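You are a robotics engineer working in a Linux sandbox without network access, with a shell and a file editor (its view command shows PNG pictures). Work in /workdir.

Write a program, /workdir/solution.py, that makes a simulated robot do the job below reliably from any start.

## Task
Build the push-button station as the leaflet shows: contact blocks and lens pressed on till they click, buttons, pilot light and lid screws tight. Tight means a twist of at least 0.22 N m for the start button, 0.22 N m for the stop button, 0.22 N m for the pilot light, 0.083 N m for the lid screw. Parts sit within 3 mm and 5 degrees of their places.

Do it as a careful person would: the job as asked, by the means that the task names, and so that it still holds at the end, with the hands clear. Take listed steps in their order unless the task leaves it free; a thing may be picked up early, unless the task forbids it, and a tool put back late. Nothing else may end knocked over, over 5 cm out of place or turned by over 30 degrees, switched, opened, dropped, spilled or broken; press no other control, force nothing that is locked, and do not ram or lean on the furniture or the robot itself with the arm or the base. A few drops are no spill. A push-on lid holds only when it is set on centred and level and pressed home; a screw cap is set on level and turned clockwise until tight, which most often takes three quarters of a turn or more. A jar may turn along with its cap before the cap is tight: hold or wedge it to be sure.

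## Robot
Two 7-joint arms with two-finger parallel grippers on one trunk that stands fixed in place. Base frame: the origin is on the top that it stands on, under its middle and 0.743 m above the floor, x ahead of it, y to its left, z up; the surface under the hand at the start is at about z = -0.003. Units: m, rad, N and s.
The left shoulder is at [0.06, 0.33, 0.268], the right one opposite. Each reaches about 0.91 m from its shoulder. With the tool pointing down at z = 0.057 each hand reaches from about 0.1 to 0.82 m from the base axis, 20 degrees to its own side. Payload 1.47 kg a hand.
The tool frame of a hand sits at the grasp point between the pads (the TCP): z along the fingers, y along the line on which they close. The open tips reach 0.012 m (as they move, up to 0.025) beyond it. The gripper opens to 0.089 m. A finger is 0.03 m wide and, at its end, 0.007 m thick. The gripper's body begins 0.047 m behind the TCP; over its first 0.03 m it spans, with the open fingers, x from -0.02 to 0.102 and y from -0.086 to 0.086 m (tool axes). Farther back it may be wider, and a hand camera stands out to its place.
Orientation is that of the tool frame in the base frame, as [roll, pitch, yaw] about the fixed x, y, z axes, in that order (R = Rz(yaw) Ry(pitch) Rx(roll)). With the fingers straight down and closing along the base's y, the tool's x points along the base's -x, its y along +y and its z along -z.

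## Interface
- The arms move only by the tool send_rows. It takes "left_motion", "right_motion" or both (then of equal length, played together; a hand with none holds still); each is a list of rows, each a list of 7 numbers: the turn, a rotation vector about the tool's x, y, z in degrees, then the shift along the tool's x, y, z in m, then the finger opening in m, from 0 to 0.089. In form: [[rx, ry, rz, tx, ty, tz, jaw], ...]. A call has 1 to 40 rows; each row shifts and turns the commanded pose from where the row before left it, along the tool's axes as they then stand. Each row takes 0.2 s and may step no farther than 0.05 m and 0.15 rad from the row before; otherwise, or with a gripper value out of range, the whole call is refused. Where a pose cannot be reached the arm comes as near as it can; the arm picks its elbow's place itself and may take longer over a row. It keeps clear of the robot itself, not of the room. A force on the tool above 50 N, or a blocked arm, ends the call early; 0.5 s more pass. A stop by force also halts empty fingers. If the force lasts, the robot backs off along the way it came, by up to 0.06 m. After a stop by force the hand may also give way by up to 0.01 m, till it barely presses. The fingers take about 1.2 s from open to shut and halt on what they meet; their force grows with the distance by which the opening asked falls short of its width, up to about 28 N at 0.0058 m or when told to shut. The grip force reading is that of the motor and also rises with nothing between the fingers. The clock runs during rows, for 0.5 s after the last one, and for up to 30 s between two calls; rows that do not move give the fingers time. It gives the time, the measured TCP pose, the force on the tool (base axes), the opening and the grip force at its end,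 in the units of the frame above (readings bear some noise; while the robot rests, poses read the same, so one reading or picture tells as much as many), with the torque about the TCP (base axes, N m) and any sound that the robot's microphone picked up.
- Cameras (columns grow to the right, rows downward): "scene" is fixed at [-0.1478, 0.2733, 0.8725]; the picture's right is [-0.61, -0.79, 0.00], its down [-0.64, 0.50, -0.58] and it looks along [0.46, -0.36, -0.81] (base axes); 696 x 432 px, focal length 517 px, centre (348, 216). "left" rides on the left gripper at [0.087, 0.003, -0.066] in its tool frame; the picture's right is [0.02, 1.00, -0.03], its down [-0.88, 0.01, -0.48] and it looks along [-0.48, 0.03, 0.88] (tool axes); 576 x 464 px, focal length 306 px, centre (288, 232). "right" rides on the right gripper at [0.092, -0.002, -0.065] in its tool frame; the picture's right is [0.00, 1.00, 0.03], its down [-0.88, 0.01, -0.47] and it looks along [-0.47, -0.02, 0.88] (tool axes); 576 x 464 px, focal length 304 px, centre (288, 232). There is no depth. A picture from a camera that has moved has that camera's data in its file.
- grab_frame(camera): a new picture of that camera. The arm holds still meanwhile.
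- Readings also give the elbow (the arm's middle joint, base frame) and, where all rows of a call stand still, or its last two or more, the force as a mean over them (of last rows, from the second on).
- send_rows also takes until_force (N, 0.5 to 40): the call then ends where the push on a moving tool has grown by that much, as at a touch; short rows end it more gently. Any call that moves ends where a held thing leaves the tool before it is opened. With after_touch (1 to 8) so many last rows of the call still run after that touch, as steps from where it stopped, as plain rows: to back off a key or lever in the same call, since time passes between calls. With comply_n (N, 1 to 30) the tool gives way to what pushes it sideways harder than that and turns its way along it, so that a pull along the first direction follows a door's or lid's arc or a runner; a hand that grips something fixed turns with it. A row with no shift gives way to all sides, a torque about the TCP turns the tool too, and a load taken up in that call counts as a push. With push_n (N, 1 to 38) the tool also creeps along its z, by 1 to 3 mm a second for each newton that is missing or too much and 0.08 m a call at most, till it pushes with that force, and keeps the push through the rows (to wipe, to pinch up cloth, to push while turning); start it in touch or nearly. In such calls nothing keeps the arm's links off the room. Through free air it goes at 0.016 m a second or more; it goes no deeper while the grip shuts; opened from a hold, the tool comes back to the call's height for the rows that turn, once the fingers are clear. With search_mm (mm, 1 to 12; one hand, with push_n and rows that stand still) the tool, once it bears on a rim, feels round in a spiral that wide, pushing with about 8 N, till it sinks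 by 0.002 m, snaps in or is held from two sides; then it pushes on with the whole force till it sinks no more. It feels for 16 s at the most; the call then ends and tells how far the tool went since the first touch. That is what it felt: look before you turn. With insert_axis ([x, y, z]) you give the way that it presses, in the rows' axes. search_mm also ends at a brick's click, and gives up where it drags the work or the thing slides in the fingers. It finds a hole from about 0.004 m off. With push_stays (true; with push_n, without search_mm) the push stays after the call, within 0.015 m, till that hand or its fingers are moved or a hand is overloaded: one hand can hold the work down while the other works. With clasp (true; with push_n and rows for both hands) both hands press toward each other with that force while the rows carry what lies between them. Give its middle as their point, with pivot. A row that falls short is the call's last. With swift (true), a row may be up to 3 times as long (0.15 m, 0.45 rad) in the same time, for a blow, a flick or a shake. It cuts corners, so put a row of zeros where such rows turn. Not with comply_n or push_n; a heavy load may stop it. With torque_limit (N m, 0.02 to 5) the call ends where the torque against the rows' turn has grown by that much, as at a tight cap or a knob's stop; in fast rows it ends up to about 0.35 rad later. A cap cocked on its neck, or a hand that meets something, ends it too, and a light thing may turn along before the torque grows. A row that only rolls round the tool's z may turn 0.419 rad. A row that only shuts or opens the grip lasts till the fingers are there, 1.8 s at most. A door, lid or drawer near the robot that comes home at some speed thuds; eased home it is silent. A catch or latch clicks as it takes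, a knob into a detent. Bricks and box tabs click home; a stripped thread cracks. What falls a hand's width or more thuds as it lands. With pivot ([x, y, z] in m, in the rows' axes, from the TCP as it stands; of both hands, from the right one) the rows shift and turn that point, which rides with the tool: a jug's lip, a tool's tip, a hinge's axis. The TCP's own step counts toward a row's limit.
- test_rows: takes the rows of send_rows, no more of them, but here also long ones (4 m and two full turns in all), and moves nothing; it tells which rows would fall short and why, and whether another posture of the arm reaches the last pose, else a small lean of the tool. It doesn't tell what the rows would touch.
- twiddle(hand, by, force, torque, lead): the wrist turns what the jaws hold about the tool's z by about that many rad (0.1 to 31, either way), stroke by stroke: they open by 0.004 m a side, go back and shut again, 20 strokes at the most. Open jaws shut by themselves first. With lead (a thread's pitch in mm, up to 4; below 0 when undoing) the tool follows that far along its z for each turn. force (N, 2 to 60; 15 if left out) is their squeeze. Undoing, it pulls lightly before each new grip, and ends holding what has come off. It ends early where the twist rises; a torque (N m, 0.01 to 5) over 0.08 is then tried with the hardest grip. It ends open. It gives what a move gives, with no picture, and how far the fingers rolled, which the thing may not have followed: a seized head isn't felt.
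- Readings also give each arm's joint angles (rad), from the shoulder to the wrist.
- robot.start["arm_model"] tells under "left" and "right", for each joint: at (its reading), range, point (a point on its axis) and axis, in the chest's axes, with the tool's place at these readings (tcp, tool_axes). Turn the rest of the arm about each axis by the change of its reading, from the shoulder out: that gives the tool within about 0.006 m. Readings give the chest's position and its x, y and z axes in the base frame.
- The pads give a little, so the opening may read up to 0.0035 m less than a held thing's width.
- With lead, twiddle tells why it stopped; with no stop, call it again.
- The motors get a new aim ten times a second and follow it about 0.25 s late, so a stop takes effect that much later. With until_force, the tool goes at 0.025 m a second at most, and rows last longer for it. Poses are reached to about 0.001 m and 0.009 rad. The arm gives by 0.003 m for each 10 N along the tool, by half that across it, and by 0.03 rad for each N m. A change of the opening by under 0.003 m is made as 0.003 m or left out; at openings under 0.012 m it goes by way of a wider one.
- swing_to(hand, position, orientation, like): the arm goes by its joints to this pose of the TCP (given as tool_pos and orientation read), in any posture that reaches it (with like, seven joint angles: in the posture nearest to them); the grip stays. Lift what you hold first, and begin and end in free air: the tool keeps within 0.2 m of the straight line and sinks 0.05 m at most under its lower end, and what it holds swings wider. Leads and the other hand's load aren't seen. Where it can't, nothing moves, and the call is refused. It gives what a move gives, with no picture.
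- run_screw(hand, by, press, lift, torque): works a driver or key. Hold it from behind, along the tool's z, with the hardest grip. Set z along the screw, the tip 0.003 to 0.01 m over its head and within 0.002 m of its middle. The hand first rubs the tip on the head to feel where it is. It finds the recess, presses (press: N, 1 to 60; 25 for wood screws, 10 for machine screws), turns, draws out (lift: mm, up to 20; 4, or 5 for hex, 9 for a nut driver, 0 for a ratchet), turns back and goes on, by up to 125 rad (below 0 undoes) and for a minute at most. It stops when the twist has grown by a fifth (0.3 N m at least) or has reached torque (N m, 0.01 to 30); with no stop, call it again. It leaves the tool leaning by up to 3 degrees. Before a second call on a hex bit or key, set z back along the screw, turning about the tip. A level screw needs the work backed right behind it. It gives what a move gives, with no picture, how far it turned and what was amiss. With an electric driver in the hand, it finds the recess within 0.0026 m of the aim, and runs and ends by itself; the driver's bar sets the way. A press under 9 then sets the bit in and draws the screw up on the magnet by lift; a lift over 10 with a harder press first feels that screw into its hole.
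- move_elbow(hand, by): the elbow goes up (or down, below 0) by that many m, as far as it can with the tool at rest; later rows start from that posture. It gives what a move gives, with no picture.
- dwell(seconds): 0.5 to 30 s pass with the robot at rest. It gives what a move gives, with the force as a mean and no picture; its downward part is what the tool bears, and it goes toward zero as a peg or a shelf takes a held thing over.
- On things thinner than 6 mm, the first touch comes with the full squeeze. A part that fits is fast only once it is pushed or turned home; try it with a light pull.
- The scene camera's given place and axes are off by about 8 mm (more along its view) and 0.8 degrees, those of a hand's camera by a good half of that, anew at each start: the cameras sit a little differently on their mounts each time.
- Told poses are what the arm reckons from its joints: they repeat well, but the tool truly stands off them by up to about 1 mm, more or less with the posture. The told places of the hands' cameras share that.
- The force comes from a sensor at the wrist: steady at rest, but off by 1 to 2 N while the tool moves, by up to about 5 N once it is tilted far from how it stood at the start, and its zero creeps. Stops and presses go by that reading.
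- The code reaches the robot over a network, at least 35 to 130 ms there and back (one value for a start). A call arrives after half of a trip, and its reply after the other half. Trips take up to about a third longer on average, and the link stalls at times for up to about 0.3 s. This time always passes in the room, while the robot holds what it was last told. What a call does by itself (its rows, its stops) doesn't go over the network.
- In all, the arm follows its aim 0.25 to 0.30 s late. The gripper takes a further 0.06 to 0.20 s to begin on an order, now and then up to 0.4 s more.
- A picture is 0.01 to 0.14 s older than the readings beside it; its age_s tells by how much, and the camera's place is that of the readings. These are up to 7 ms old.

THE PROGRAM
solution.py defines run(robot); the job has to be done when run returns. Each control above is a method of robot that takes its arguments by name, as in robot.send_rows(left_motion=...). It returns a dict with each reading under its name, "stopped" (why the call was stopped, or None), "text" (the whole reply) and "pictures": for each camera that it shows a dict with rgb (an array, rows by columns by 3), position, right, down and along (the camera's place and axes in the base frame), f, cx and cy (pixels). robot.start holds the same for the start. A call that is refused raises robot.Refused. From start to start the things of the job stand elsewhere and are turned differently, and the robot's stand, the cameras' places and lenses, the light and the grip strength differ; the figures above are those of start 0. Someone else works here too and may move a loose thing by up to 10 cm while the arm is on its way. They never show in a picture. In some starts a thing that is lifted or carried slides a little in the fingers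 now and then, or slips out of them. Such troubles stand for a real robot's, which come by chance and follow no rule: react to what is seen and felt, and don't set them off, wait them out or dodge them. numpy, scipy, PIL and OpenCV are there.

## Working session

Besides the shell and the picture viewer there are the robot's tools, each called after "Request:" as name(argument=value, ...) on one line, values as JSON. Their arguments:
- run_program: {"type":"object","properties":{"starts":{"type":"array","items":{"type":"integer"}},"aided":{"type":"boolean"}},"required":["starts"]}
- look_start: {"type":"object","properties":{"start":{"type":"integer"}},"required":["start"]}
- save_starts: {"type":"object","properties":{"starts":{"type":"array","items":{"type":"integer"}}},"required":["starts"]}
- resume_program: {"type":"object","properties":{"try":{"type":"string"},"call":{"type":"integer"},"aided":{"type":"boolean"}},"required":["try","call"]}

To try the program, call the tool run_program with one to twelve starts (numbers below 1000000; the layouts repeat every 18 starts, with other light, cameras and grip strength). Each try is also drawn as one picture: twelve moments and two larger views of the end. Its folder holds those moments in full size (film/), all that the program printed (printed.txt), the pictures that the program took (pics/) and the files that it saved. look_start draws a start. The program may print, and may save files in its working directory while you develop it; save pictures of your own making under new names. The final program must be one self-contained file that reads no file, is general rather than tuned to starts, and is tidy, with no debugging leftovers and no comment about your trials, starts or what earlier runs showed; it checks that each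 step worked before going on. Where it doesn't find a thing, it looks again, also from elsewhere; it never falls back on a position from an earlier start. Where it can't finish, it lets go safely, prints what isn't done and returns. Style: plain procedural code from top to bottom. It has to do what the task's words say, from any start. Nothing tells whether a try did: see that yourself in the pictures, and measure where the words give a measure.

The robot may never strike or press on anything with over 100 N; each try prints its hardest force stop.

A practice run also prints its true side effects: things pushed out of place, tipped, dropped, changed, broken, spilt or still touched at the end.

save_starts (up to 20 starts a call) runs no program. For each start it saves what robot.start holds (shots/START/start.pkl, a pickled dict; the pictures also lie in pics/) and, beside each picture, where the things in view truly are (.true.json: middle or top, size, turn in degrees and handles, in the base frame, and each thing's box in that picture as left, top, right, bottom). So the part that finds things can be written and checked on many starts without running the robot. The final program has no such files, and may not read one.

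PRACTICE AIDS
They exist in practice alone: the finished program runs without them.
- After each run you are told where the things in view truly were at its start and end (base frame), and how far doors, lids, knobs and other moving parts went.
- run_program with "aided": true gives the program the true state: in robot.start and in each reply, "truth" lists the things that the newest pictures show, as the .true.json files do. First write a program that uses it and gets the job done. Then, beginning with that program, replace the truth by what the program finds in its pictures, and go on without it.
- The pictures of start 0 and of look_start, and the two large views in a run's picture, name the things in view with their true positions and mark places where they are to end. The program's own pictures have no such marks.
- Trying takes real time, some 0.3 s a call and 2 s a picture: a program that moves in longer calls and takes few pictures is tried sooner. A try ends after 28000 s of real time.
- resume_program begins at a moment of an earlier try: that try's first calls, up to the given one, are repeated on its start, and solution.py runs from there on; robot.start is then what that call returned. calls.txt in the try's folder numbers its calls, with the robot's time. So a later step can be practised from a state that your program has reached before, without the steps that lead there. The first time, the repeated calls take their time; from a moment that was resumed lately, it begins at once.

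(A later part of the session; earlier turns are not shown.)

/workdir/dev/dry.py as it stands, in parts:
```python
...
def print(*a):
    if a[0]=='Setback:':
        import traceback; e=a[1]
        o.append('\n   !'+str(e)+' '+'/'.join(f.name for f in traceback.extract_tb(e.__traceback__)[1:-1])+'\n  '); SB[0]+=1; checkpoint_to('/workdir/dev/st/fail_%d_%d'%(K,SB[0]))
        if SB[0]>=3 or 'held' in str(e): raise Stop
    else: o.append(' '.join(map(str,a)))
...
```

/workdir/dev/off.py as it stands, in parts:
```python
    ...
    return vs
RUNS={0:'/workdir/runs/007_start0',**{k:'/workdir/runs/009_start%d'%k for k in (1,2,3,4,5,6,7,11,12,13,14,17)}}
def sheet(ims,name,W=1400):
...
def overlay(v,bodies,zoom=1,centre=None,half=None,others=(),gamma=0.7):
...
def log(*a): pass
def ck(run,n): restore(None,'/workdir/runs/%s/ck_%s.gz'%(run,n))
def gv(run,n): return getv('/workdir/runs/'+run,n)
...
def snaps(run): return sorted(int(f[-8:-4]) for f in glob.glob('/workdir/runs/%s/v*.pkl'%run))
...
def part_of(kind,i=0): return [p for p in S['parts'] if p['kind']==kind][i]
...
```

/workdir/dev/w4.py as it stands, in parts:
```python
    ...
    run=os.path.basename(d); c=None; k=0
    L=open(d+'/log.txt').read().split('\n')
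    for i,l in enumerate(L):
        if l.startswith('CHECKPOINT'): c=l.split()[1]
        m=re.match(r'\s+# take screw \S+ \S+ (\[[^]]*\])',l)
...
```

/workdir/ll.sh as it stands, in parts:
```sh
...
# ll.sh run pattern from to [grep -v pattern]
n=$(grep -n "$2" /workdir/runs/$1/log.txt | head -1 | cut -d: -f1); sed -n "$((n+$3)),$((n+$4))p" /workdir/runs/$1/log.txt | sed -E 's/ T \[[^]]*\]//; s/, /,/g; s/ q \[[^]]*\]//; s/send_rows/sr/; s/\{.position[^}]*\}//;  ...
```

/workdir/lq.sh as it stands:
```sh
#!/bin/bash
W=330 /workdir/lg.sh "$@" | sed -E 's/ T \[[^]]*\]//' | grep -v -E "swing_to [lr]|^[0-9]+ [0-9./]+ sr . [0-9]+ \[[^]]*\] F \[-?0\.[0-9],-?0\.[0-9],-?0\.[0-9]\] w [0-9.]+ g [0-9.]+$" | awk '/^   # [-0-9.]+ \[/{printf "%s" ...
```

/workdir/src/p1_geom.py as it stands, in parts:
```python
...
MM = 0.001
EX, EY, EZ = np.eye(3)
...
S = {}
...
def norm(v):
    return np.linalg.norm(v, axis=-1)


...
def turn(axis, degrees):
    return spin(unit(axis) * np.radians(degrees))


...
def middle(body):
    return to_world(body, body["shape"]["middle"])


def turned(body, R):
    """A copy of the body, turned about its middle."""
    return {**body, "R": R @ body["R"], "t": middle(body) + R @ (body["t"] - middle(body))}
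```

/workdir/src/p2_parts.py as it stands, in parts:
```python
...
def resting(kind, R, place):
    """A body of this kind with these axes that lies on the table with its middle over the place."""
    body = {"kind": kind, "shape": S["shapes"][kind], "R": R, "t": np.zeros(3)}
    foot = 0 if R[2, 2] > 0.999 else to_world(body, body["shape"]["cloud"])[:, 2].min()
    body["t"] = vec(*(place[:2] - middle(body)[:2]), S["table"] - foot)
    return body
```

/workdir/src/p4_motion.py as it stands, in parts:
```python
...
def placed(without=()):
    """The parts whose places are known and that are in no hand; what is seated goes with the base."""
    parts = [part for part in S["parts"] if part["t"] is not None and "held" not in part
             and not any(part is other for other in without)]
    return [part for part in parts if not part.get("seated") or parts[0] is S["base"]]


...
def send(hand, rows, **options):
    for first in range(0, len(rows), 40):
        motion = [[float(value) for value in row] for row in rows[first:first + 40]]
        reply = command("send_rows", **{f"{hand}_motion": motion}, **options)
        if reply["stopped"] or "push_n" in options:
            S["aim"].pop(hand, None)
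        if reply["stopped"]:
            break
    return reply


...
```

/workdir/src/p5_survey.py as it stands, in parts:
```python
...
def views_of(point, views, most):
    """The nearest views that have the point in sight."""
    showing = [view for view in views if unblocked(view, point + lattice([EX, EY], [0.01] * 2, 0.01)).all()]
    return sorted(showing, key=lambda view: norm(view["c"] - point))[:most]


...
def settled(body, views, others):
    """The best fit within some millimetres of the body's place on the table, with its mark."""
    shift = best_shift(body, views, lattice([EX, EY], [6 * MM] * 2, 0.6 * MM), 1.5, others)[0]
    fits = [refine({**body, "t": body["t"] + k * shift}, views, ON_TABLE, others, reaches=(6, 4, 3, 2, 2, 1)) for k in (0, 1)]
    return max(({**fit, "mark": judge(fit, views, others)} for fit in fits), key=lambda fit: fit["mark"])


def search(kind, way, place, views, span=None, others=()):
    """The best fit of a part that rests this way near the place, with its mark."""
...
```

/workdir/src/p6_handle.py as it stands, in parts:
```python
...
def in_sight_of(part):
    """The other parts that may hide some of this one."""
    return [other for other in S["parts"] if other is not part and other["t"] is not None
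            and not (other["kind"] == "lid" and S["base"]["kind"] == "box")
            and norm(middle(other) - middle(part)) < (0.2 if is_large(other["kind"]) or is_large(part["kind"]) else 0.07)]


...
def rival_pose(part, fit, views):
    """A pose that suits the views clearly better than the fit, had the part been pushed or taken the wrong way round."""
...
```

View /workdir/v/a.png

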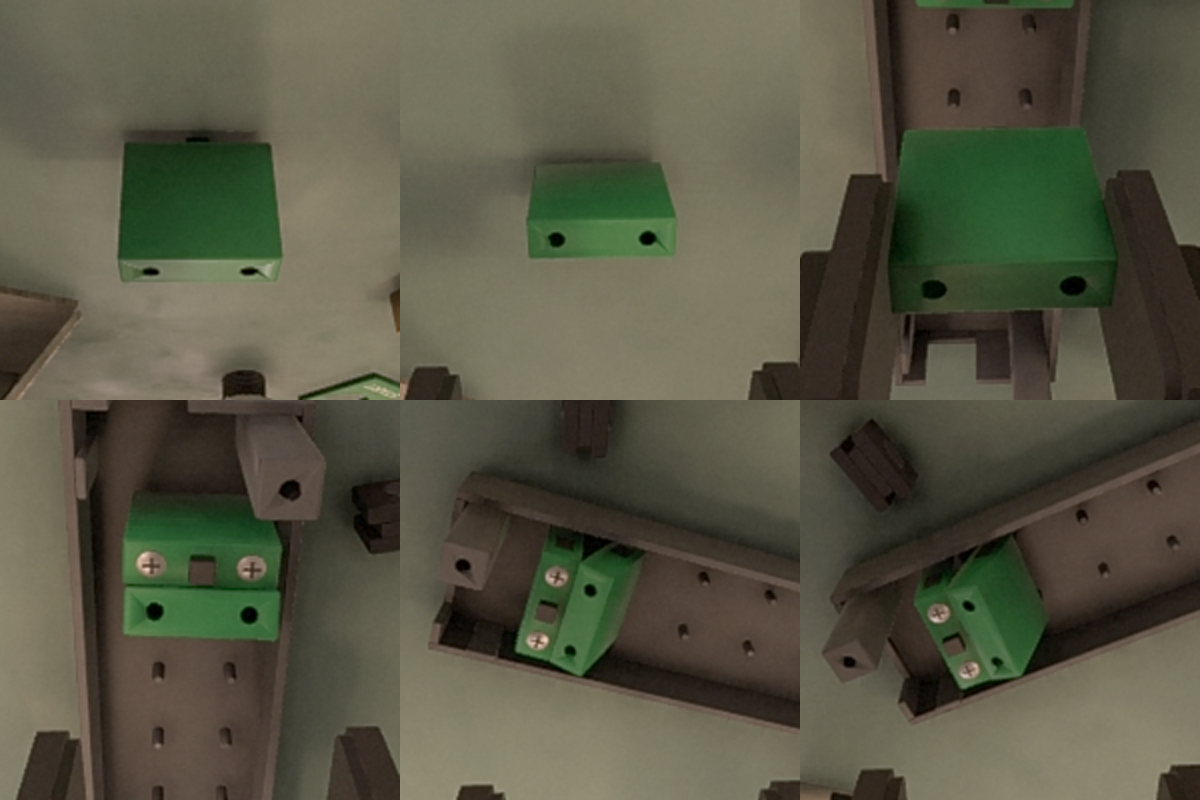

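```bash
cd /workdir && export OMP_NUM_THREADS=1 OPENBLAS_NUM_THREADS=1 && grep -n "def block_shape" -A12 src/p2_parts.py; grep -n "^def \|^COLOURS" src/p1_geom.py | tr '\n' ' '; cat > dev/w9.py <<'E'
exec(open('/workdir/dev/off.py').read())
run='054_start92'
ck(run,127)
part=part_of('green block',1)
v=gv(run,132)
f=settled(part,[v],in_sight_of(part)); r=settled(turned(f,turn(EZ,180)),[v],in_sight_of(part))
print(f['mark'],r['mark'],rival_pose(part,f,[v]),part['mark'])
ims=[overlay(v,[b],4,middle(f),50) for b in (f,r)]
vs=views_of(middle(f),[gv(run,n) for n in snaps(run) if n<80],3)
print([(settled(b,[w],[])['mark'].round(2)) for w in vs for b in (f,r)])
ims+=[overlay(w,[],6,middle(f),33) for w in vs]
sheet(ims,'a',1200)
E
python3 dev/w9.py | cut -c1-300
```

```text
26:def block_shape(colour):
27-    pieces = [box(-5.7, 5.7, -17.9, 17.9, 0, 33, colour), box(-2.8, 2.8, -2.8, 2.8, 33, 37, "black")]
28-    spots = []
29-    for k in (-1, 1):
30-        pieces += [ring(2, vec(0, k * 11, 0), -EZ), ring(3.2, vec(0, k * 11.6, 33))]
31-        spots += [(vec(0, k * 11, 0), 3, "any"), (vec(0, k * 11.6, 33), 4.5, "any"), (vec(0, k * 19.5, 25), 6, "any")]
32-    return join(pieces, spots)
33-
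34-
35-def grommet_shape(colour):
36-    return join([box(k * 2.05, k * 6.85, -11.75, 11.75, 0, 17.3, colour, 0.4) for k in (1, -1)]
37-                + [box(-2.05, 2.05, -8.7, 8.7, 1, 17)])
38-
11:COLOURS = ("table", "red", "green", "blue", "white", "black", "yellow", "amber", "wood", "metal", "bright", "any") 37:def need(condition, complaint): 44:def unit(v): 49:def norm(v): 53:def vec(x, y, z): 57:def spin(vector): 61:def turn(axis, degrees): 65:def rotvec(R): 69:def angle_between(a, b): 73:def heading(v): 77:def pointing_down(azimuth, lean=0.0): 82:def spiral(k): 87:def lattice(axes, spans, step): 97:def edge_line(a, b, n1, n2, smooth=0, gap=1.5): 104:def spread(low, high, gap=3.5): 109:def box(x0, x1, y0, y1, z0, z1, colour="any", fillet=0.0): 130:def ring(radius, centre, normal=EZ): 140:def lathe(profile, colour="any", x=0.0, y=0.0, square=0.0, oval=0.0): 166:def moved(piece, shift): 172:def join(pieces, spots=()): 191:def inside(shape, points, margin=0.0): 196:def hidden(shape, points, eye, margin=-0.15 * MM): 208:def to_world(body, points): 212:def to_body(body, points): 216:def middle(body): 220:def turned(body, R): 0.6196155963704396 0.661645637667759 None 0.4808311702693158
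[np.float64(0.47), np.float64(0.57), np.float64(0.39), np.float64(0.54), np.float64(0.57), np.float64(0.67)]
```

View /workdir/v/a.png

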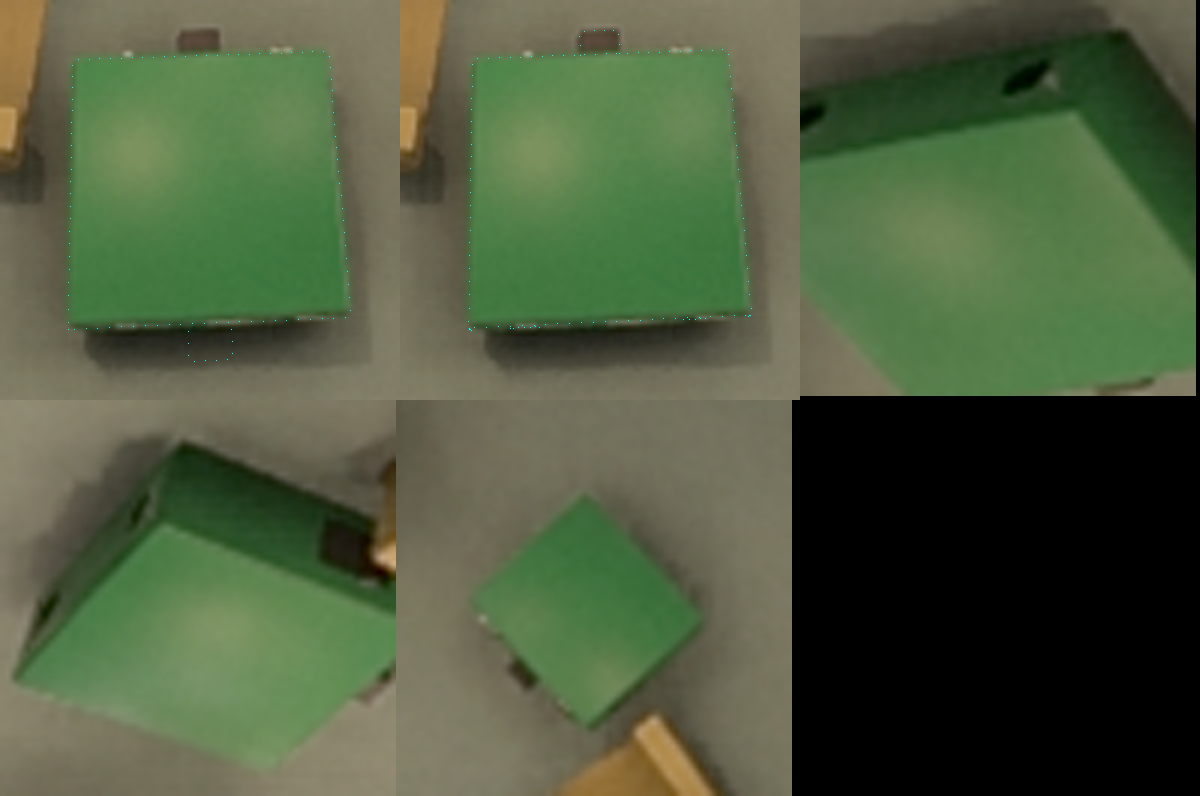

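```bash
cd /workdir && export OMP_NUM_THREADS=1 OPENBLAS_NUM_THREADS=1 && cat > dev/w10.py <<'E'
exec(open('/workdir/dev/off.py').read())
import re
A=[];B=[];C=[]
for d in sorted(glob.glob('/workdir/runs/'+sys.argv[1])):
    run=os.path.basename(d); c=None; fresh=False
    L=open(d+'/log.txt').read().split('\n')
    for i,l in enumerate(L):
        if l.startswith('CHECKPOINT'): c=l.split()[1]
        m=re.match(r'\s+# take (\w+ block) \S+ \S+ (\[[^]]*\])',l)
        if m: kind=m[1]; place=np.array(eval(m[2]))*MM; fresh=True
        if '# refit' in l and fresh and kind in l and 'snap' in L[i-1]:
            fresh=False; n=int(L[i-1].split()[0])
            ck(run,c); v=gv(run,n)
            S['table']=S['level'][v['hand']]
            if place[2]-S['table']<.01:
                ps=[p for p in placed() if p['kind']==kind and norm(middle(p)-place)<.005]
                if not ps: continue
                f=settled(resting(kind,ps[0]['R'],place),[v],[])
                g=[settled(turned(f,turn(EZ,a)),[v],[])['mark'] for a in (180,90,-90)]
                A.append((round(f['mark']-g[0],3),round(f['mark']-max(g[1:]),2),run[-3:],n,kind[0],round(f['mark'],2)))
            else:
                f=settled(search(kind,np.eye(3),place,[v]),[v],[])
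                g=settled(resting(kind,f['R']@turn(EY,180),middle(f)),[v],[])
                B.append((round(f['mark']-g['mark'],3),run[-3:],n,kind[0],round(f['mark'],2)))
for X in (A,B):
    X.sort(); print(len(X),np.percentile([x[0] for x in X],[10,50]).round(3)); print(str(X[:8]).replace('np.float64',''))
print(str(sorted(A,key=lambda x:x[1])[:4]).replace('np.float64',''))
E
python3 dev/w10.py "054_*" > /tmp/a.txt 2>&1 & python3 dev/w10.py "05[23]_*" > /tmp/b.txt 2>&1; wait; cat /tmp/a.txt /tmp/b.txt
```

```text
61 [0.023 0.08 ]
[((-0.043), (0.29), 't92', 132, 'g', (0.62)), ((0.001), (0.37), 't90', 188, 'r', (0.65)), ((0.003), (0.32), 't96', 192, 'r', (0.63)), ((0.008), (0.34), 't90', 81, 'g', (0.65)), ((0.013), (0.37), 't99', 203, 'r', (0.64)), ((0.02), (0.35), 't99', 240, 'r', (0.66)), ((0.023), (0.34), 't93', 217, 'r', (0.65)), ((0.031), (0.32), '105', 254, 'r', (0.61))]
60 [0.16  0.242]
[((-0.32), 't92', 149, 'g', (0.34)), ((0.039), 't93', 135, 'g', (0.48)), ((0.046), 't99', 263, 'r', (0.59)), ((0.118), 't94', 124, 'g', (0.68)), ((0.146), 't97', 123, 'g', (0.66)), ((0.153), 't90', 100, 'g', (0.76)), ((0.161), '100', 104, 'g', (0.74)), ((0.173), 't92', 330, 'r', (0.75))]
[((0.085), (0.23), '105', 346, 'b', (0.51)), ((0.077), (0.24), '107', 146, 'g', (0.48)), ((0.036), (0.25), 't97', 88, 'g', (0.51)), ((0.041), (0.27), 't96', 97, 'g', (0.53))]
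128 [0.027 0.087]
[((-0.129), (0.08), 't83', 121, 'g', (0.36)), ((-0.011), (0.33), 't54', 173, 'r', (0.62)), ((-0.004), (0.27), 't54', 88, 'g', (0.59)), ((-0.001), (0.3), 't67', 342, 'r', (0.63)), ((0.004), (0.29), 't56', 112, 'g', (0.57)), ((0.01), (0.27), 't54', 230, 'r', (0.6)), ((0.013), (0.28), 't63', 197, 'r', (0.54)), ((0.013), (0.33), 't61', 361, 'b', (0.63))]
122 [0.142 0.251]
[((0.028), 't59', 408, 'b', (0.62)), ((0.034), 't76', 111, 'g', (0.6)), ((0.064), 't84', 101, 'g', (0.59)), ((0.109), 't56', 178, 'g', (0.64)), ((0.11), 't84', 389, 'b', (0.66)), ((0.117), 't59', 129, 'g', (0.64)), ((0.129), 't68', 369, 'w', (0.53)), ((0.133), 't67', 491, 'b', (0.72))]
[((-0.129), (0.08), 't83', 121, 'g', (0.36)), ((0.092), (0.12), 't56', 367, 'r', (0.38)), ((0.084), (0.15), 't65', 114, 'g', (0.4)), ((0.056), (0.18), 't56', 216, 'g', (0.48))]
```

```bash
cd /workdir && grep -h -o "heard: .*" runs/0[45]*/log.txt | sort | uniq -c; grep -c "heard: pop" runs/0[45]*/log.txt | grep -v ":0"; n=$(grep -n "^996 " runs/054_start99/log.txt | cut -d: -f1); sed -n "$((n-6)),$((n+32))p" runs/054_start99/log.txt | sed -E 's/ T \[[^]]*\]//; s/ F \[[^]]*\]//; s/, /,/g; s/send_rows/sr/; s/\{.position[^}]*\}//; s/ [0-9.]+\/[0-9]+ / /; s/\{\} //; s/ w [0-9.]+ g [0-9.]+//; s/hand out of reach,approached as far as the arm can://' | cut -c1-200; grep "take screw" runs/054_start99/log.txt
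```

```text
     18 heard: pop
    430 heard: snap
      1 heard: snap hardest press of base, trunk or arm so far: 54 N
      1 heard: snap stopped in row 3 (left hand): the force on the tool passed its limit at 57 N (the readings are from after the stop); the commanded pose is now the measured one
runs/044_start24/log.txt:1
runs/045_start23/log.txt:1
runs/045_start33/log.txt:1
runs/046_start36/log.txt:1
runs/046_start40/log.txt:1
runs/047_start41/log.txt:1
runs/047_start42/log.txt:1
runs/047_start58/log.txt:1
runs/047_start66/log.txt:1
runs/052_start54/log.txt:1
runs/052_start69/log.txt:1
runs/053_start59/log.txt:1
runs/053_start76/log.txt:1
runs/053_start84/log.txt:1
runs/053_start86/log.txt:1
runs/054_start92/log.txt:1
runs/054_start94/log.txt:1
runs/054_start96/log.txt:1
991 sr l 1 [303.9,81.2,93.5] q [0.35,0.79,0.05,1.72,0.53,1.94,-2.8]
992 sr l 1 {'until_force': 7.0} [303.4,81.1,83.4] q [0.35,0.82,0.05,1.71,0.53,1.92,-2.81]
993 sr l 9 {'until_force': 4.0} [303.3,81.1,75.1] q [0.35,0.83,0.06,1.7,0.52,1.91,-2.81]
   # over screw [0.1,-0.1,8.2] 
994 sr l 1 [303.3,81.1,75.1] q [0.35,0.83,0.06,1.7,0.52,1.91,-2.81]
995 sr l 3 [302.3,81.2,134.7] q [0.36,0.69,0.04,1.75,0.55,1.99,-2.77]
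996 snap left 2262
   # over screw [-0.1,-1.2,-0.1] seen
   # sits screw True 1 0.37
   # TRUE [('button box b',[252.0,-9.0,23.0],-98.0,0),('lid screw',[285.0,79.0,53.0],-9.0,0)]
CHECKPOINT 996
== install screw cpu 206
   # plancpu 2.2
997 swing_to l 0  [432.0,453.6,202.9] q [-0.52,0.28,0.02,1.79,0.28,1.72,-1.38]
998 swing_to l 0  [137.5,763.4,347.7] q [-1.39,-0.13,-0.01,1.84,0.0,1.43,-0.0]
999 swing_to r 0  [142.8,-457.1,100.8] q [-1.14,-0.54,-0.09,2.91,0.12,1.23,-2.84]
1000 snap right 2270
   # refit screw [0.0,-0.3,0.0] -1.0 0.45
   # take screw 11.21 right [128.1,-402.1,-1.0] grip [-26.3,-2.0,13.3] w 18.2 lean 31 31 to [357.7,-174.8,-2.5]
1001 sr r 1 [154.0,-466.2,115.5] q [-1.12,-0.52,-0.07,2.86,0.14,1.26,-2.77]
1002 swing_to r 0  [147.7,-419.4,114.9] q [-0.95,-0.6,-0.0,2.91,0.09,1.36,0.14]
1003 sr r 1 [132.5,-406.5,94.9] q [-0.96,-0.63,-0.02,3.0,0.07,1.31,0.12] right  row 1 (row 1: the arm would meet the robot's body; short by 0.006 m and 0.0 rad)
1004 sr r 1 [132.5,-406.3,95.0] q [-0.96,-0.64,-0.02,3.0,0.07,1.31,0.12] right  row 1 (row 1: the arm would meet the robot's body; short by 0.005 m and 0.0 rad)
1005 sr r 1 [132.4,-406.3,95.0] q [-0.96,-0.64,-0.02,3.0,0.07,1.31,0.12] right  row 1 (row 1: the arm would meet the robot's body; short by 0.006 m and 0.0 rad)
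1006 sr r 1 [132.4,-406.3,95.0] q [-0.96,-0.64,-0.02,3.0,0.07,1.31,0.12] right  row 1 (row 1: the arm would meet the robot's body; short by 0.006 m and 0.0 rad)
1007 sr r 1 [132.4,-406.3,95.0] q [-0.96,-0.64,-0.02,3.0,0.07,1.31,0.12] right  row 1 (row 1: the arm would meet the robot's body; short by 0.006 m and 0.0 rad)
!! Setback: the right arm did not get through
CHECKPOINT 1007
== install screw cpu 211
1008 sr r 6 [131.7,-406.6,145.3] q [-0.96,-0.77,-0.03,2.91,0.06,1.54,0.13]
   # plancpu 3.7
1009 swing_to r 0  [143.3,-457.8,100.2] q [-1.21,-0.53,-0.01,2.91,0.16,1.23,-2.89]
1010 snap right 2285
   # refit screw [-0.5,0.7,0.0] -5.3 0.48
   # take screw 13.71 right [128.1,-402.1,-1.0] grip [-26.3,-2.0,13.3] w 18.2 lean 31 31 to [392.0,-13.8,-2.5]
1011 sr r 1 [154.8,-467.7,115.3] q [-1.2,-0.52,0.0,2.85,0.18,1.27,-2.81]
1012 swing_to r 0  [147.5,-419.6,115.3] q [-1.0,-0.61,-0.01,2.92,0.11,1.36,0.17]
1013 sr r 1 [133.6,-408.6,96.8] q [-1.01,-0.64,-0.02,3.0,0.09,1.32,0.15] right  row 1 (row 1: the arm would meet the robot's body; short by 0.009 m and 0.0 rad)
1014 sr r 1 [133.7,-408.4,96.9] q [-1.01,-0.64,-0.02,3.0,0.09,1.32,0.15] right  row 1 (row 1: the arm would meet the robot's body; short by 0.009 m and 0.0 rad)
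   # take screw 4.85 left [381.5, -262.5, -1.4] grip [-19.4, -0.0, 27.2] w 9.5 lean 0 80 to 285
   # take screw 11.21 right [128.1, -402.1, -1.0] grip [-26.3, -2.0, 13.3] w 18.2 lean 31 31 to [357.7, -174.8, -2.5]
   # take screw 13.71 right [128.1, -402.1, -1.0] grip [-26.3, -2.0, 13.3] w 18.2 lean 31 31 to [392.0, -13.8, -2.5]
   # take screw 16.0 right [128.7, -402.4, -1.0] grip [-26.3, -2.0, 13.3] w 18.2 lean 31 31 to [392.0, -13.7, -2.5]
   # take screw 18.69 right [128.2, -402.4, -1.0] grip [-26.3, -2.0, 13.3] w 18.2 lean 31 31 to [391.9, -14.0, -2.5]
   # take screw 20.01 right [128.2, -402.6, -1.0] grip [-25.0, -6.9, 7.3] w 9.4 lean 55 55 to [384.5, -18.8, -2.5]
   # take screw 22.18 right [128.3, -402.6, -1.0] grip [-26.3, -2.0, 13.3] w 18.2 lean 31 31 to [391.8, -14.2, -2.5]
   # take screw 24.01 right [128.5, -402.5, -1.0] grip [-25.0, -6.9, 7.3] w 9.4 lean 55 55 to [384.2, -18.8, -2.5]
   # take screw 25.8 right [128.5, -402.2, -1.0] grip [-26.4, -2.0, 13.3] w 18.2 lean 31 31 to [391.8, -14.2, -2.5]
   # take screw 27.33 right [128.4, -402.5, -1.0] grip [-25.0, -6.9, 7.3] w 9.4 lean 55 55 to [384.3, -18.8, -2.5]
   # take screw 29.21 right [128.4, -402.8, -1.0] grip [-26.4, -2.0, 13.3] w 18.2 lean 31 31 to [391.7, -14.4, -2.5]
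```

```bash
cd /workdir && ls && wc -l src/*.py && cat mk.sh && cat dev/sub.py
```

```text
dev
dry.sh
lg.sh
ll.sh
lq.sh
mk.sh
mon.sh
old
pics
runs
sb.sh
shots
solution.py
src
start0
v
   223 src/p1_geom.py
   109 src/p2_parts.py
   270 src/p3_vision.py
   407 src/p4_motion.py
   521 src/p5_survey.py
   410 src/p6_handle.py
   629 src/p7_task.py
  2569 total
#!/bin/bash
cd /workdir; cat src/p[1-9]*.py dev/hooks_log.py dev/hooks_task.py "$@" > solution.py; python -m pyflakes solution.py 2>/dev/null | head; python -c "import ast;ast.parse(open('solution.py').read())"
def sub(f,a,b):
    import glob
    f=glob.glob('/workdir/src/%s*'%f)[0] if len(f)==2 else f
    s=open(f).read(); assert s.count(a)==1,(f,a,s.count(a)); open(f,'w').write(s.replace(a,b))
def redef(name,new):
    """replace a top-level function in whichever source file has it"""
    import glob,re
    for f in glob.glob('/workdir/src/p*.py'):
        s=open(f).read(); m=re.search(r'^def %s\(.*?(?=^(?:def |# ---|[A-Z_]+ = )|\Z)'%name,s,re.S|re.M)
        if m:
            tail='\n\n' if m.end()<len(s) else ''
            open(f,'w').write(s[:m.start()]+(new.strip('\n')+'\n'+tail if new.strip() else '')+s[m.end():]); return
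    raise KeyError(name)
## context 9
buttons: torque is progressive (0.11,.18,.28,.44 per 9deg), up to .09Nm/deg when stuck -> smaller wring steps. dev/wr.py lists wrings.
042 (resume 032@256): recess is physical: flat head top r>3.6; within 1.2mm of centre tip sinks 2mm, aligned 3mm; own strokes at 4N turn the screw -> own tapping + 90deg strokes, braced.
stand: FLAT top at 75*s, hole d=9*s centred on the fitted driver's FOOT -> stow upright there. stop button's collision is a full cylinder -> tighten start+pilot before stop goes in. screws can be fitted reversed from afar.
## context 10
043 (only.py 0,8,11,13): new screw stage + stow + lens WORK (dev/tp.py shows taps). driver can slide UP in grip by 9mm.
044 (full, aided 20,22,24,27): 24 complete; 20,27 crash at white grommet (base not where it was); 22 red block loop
## context 11
grommets: taps instead of search_mm; refit has rivals (tracked for station); lose() replaces forget(); drive = find_recess + quarter_turns. dev/t30.py (station refit), t35.py (small refit)
```

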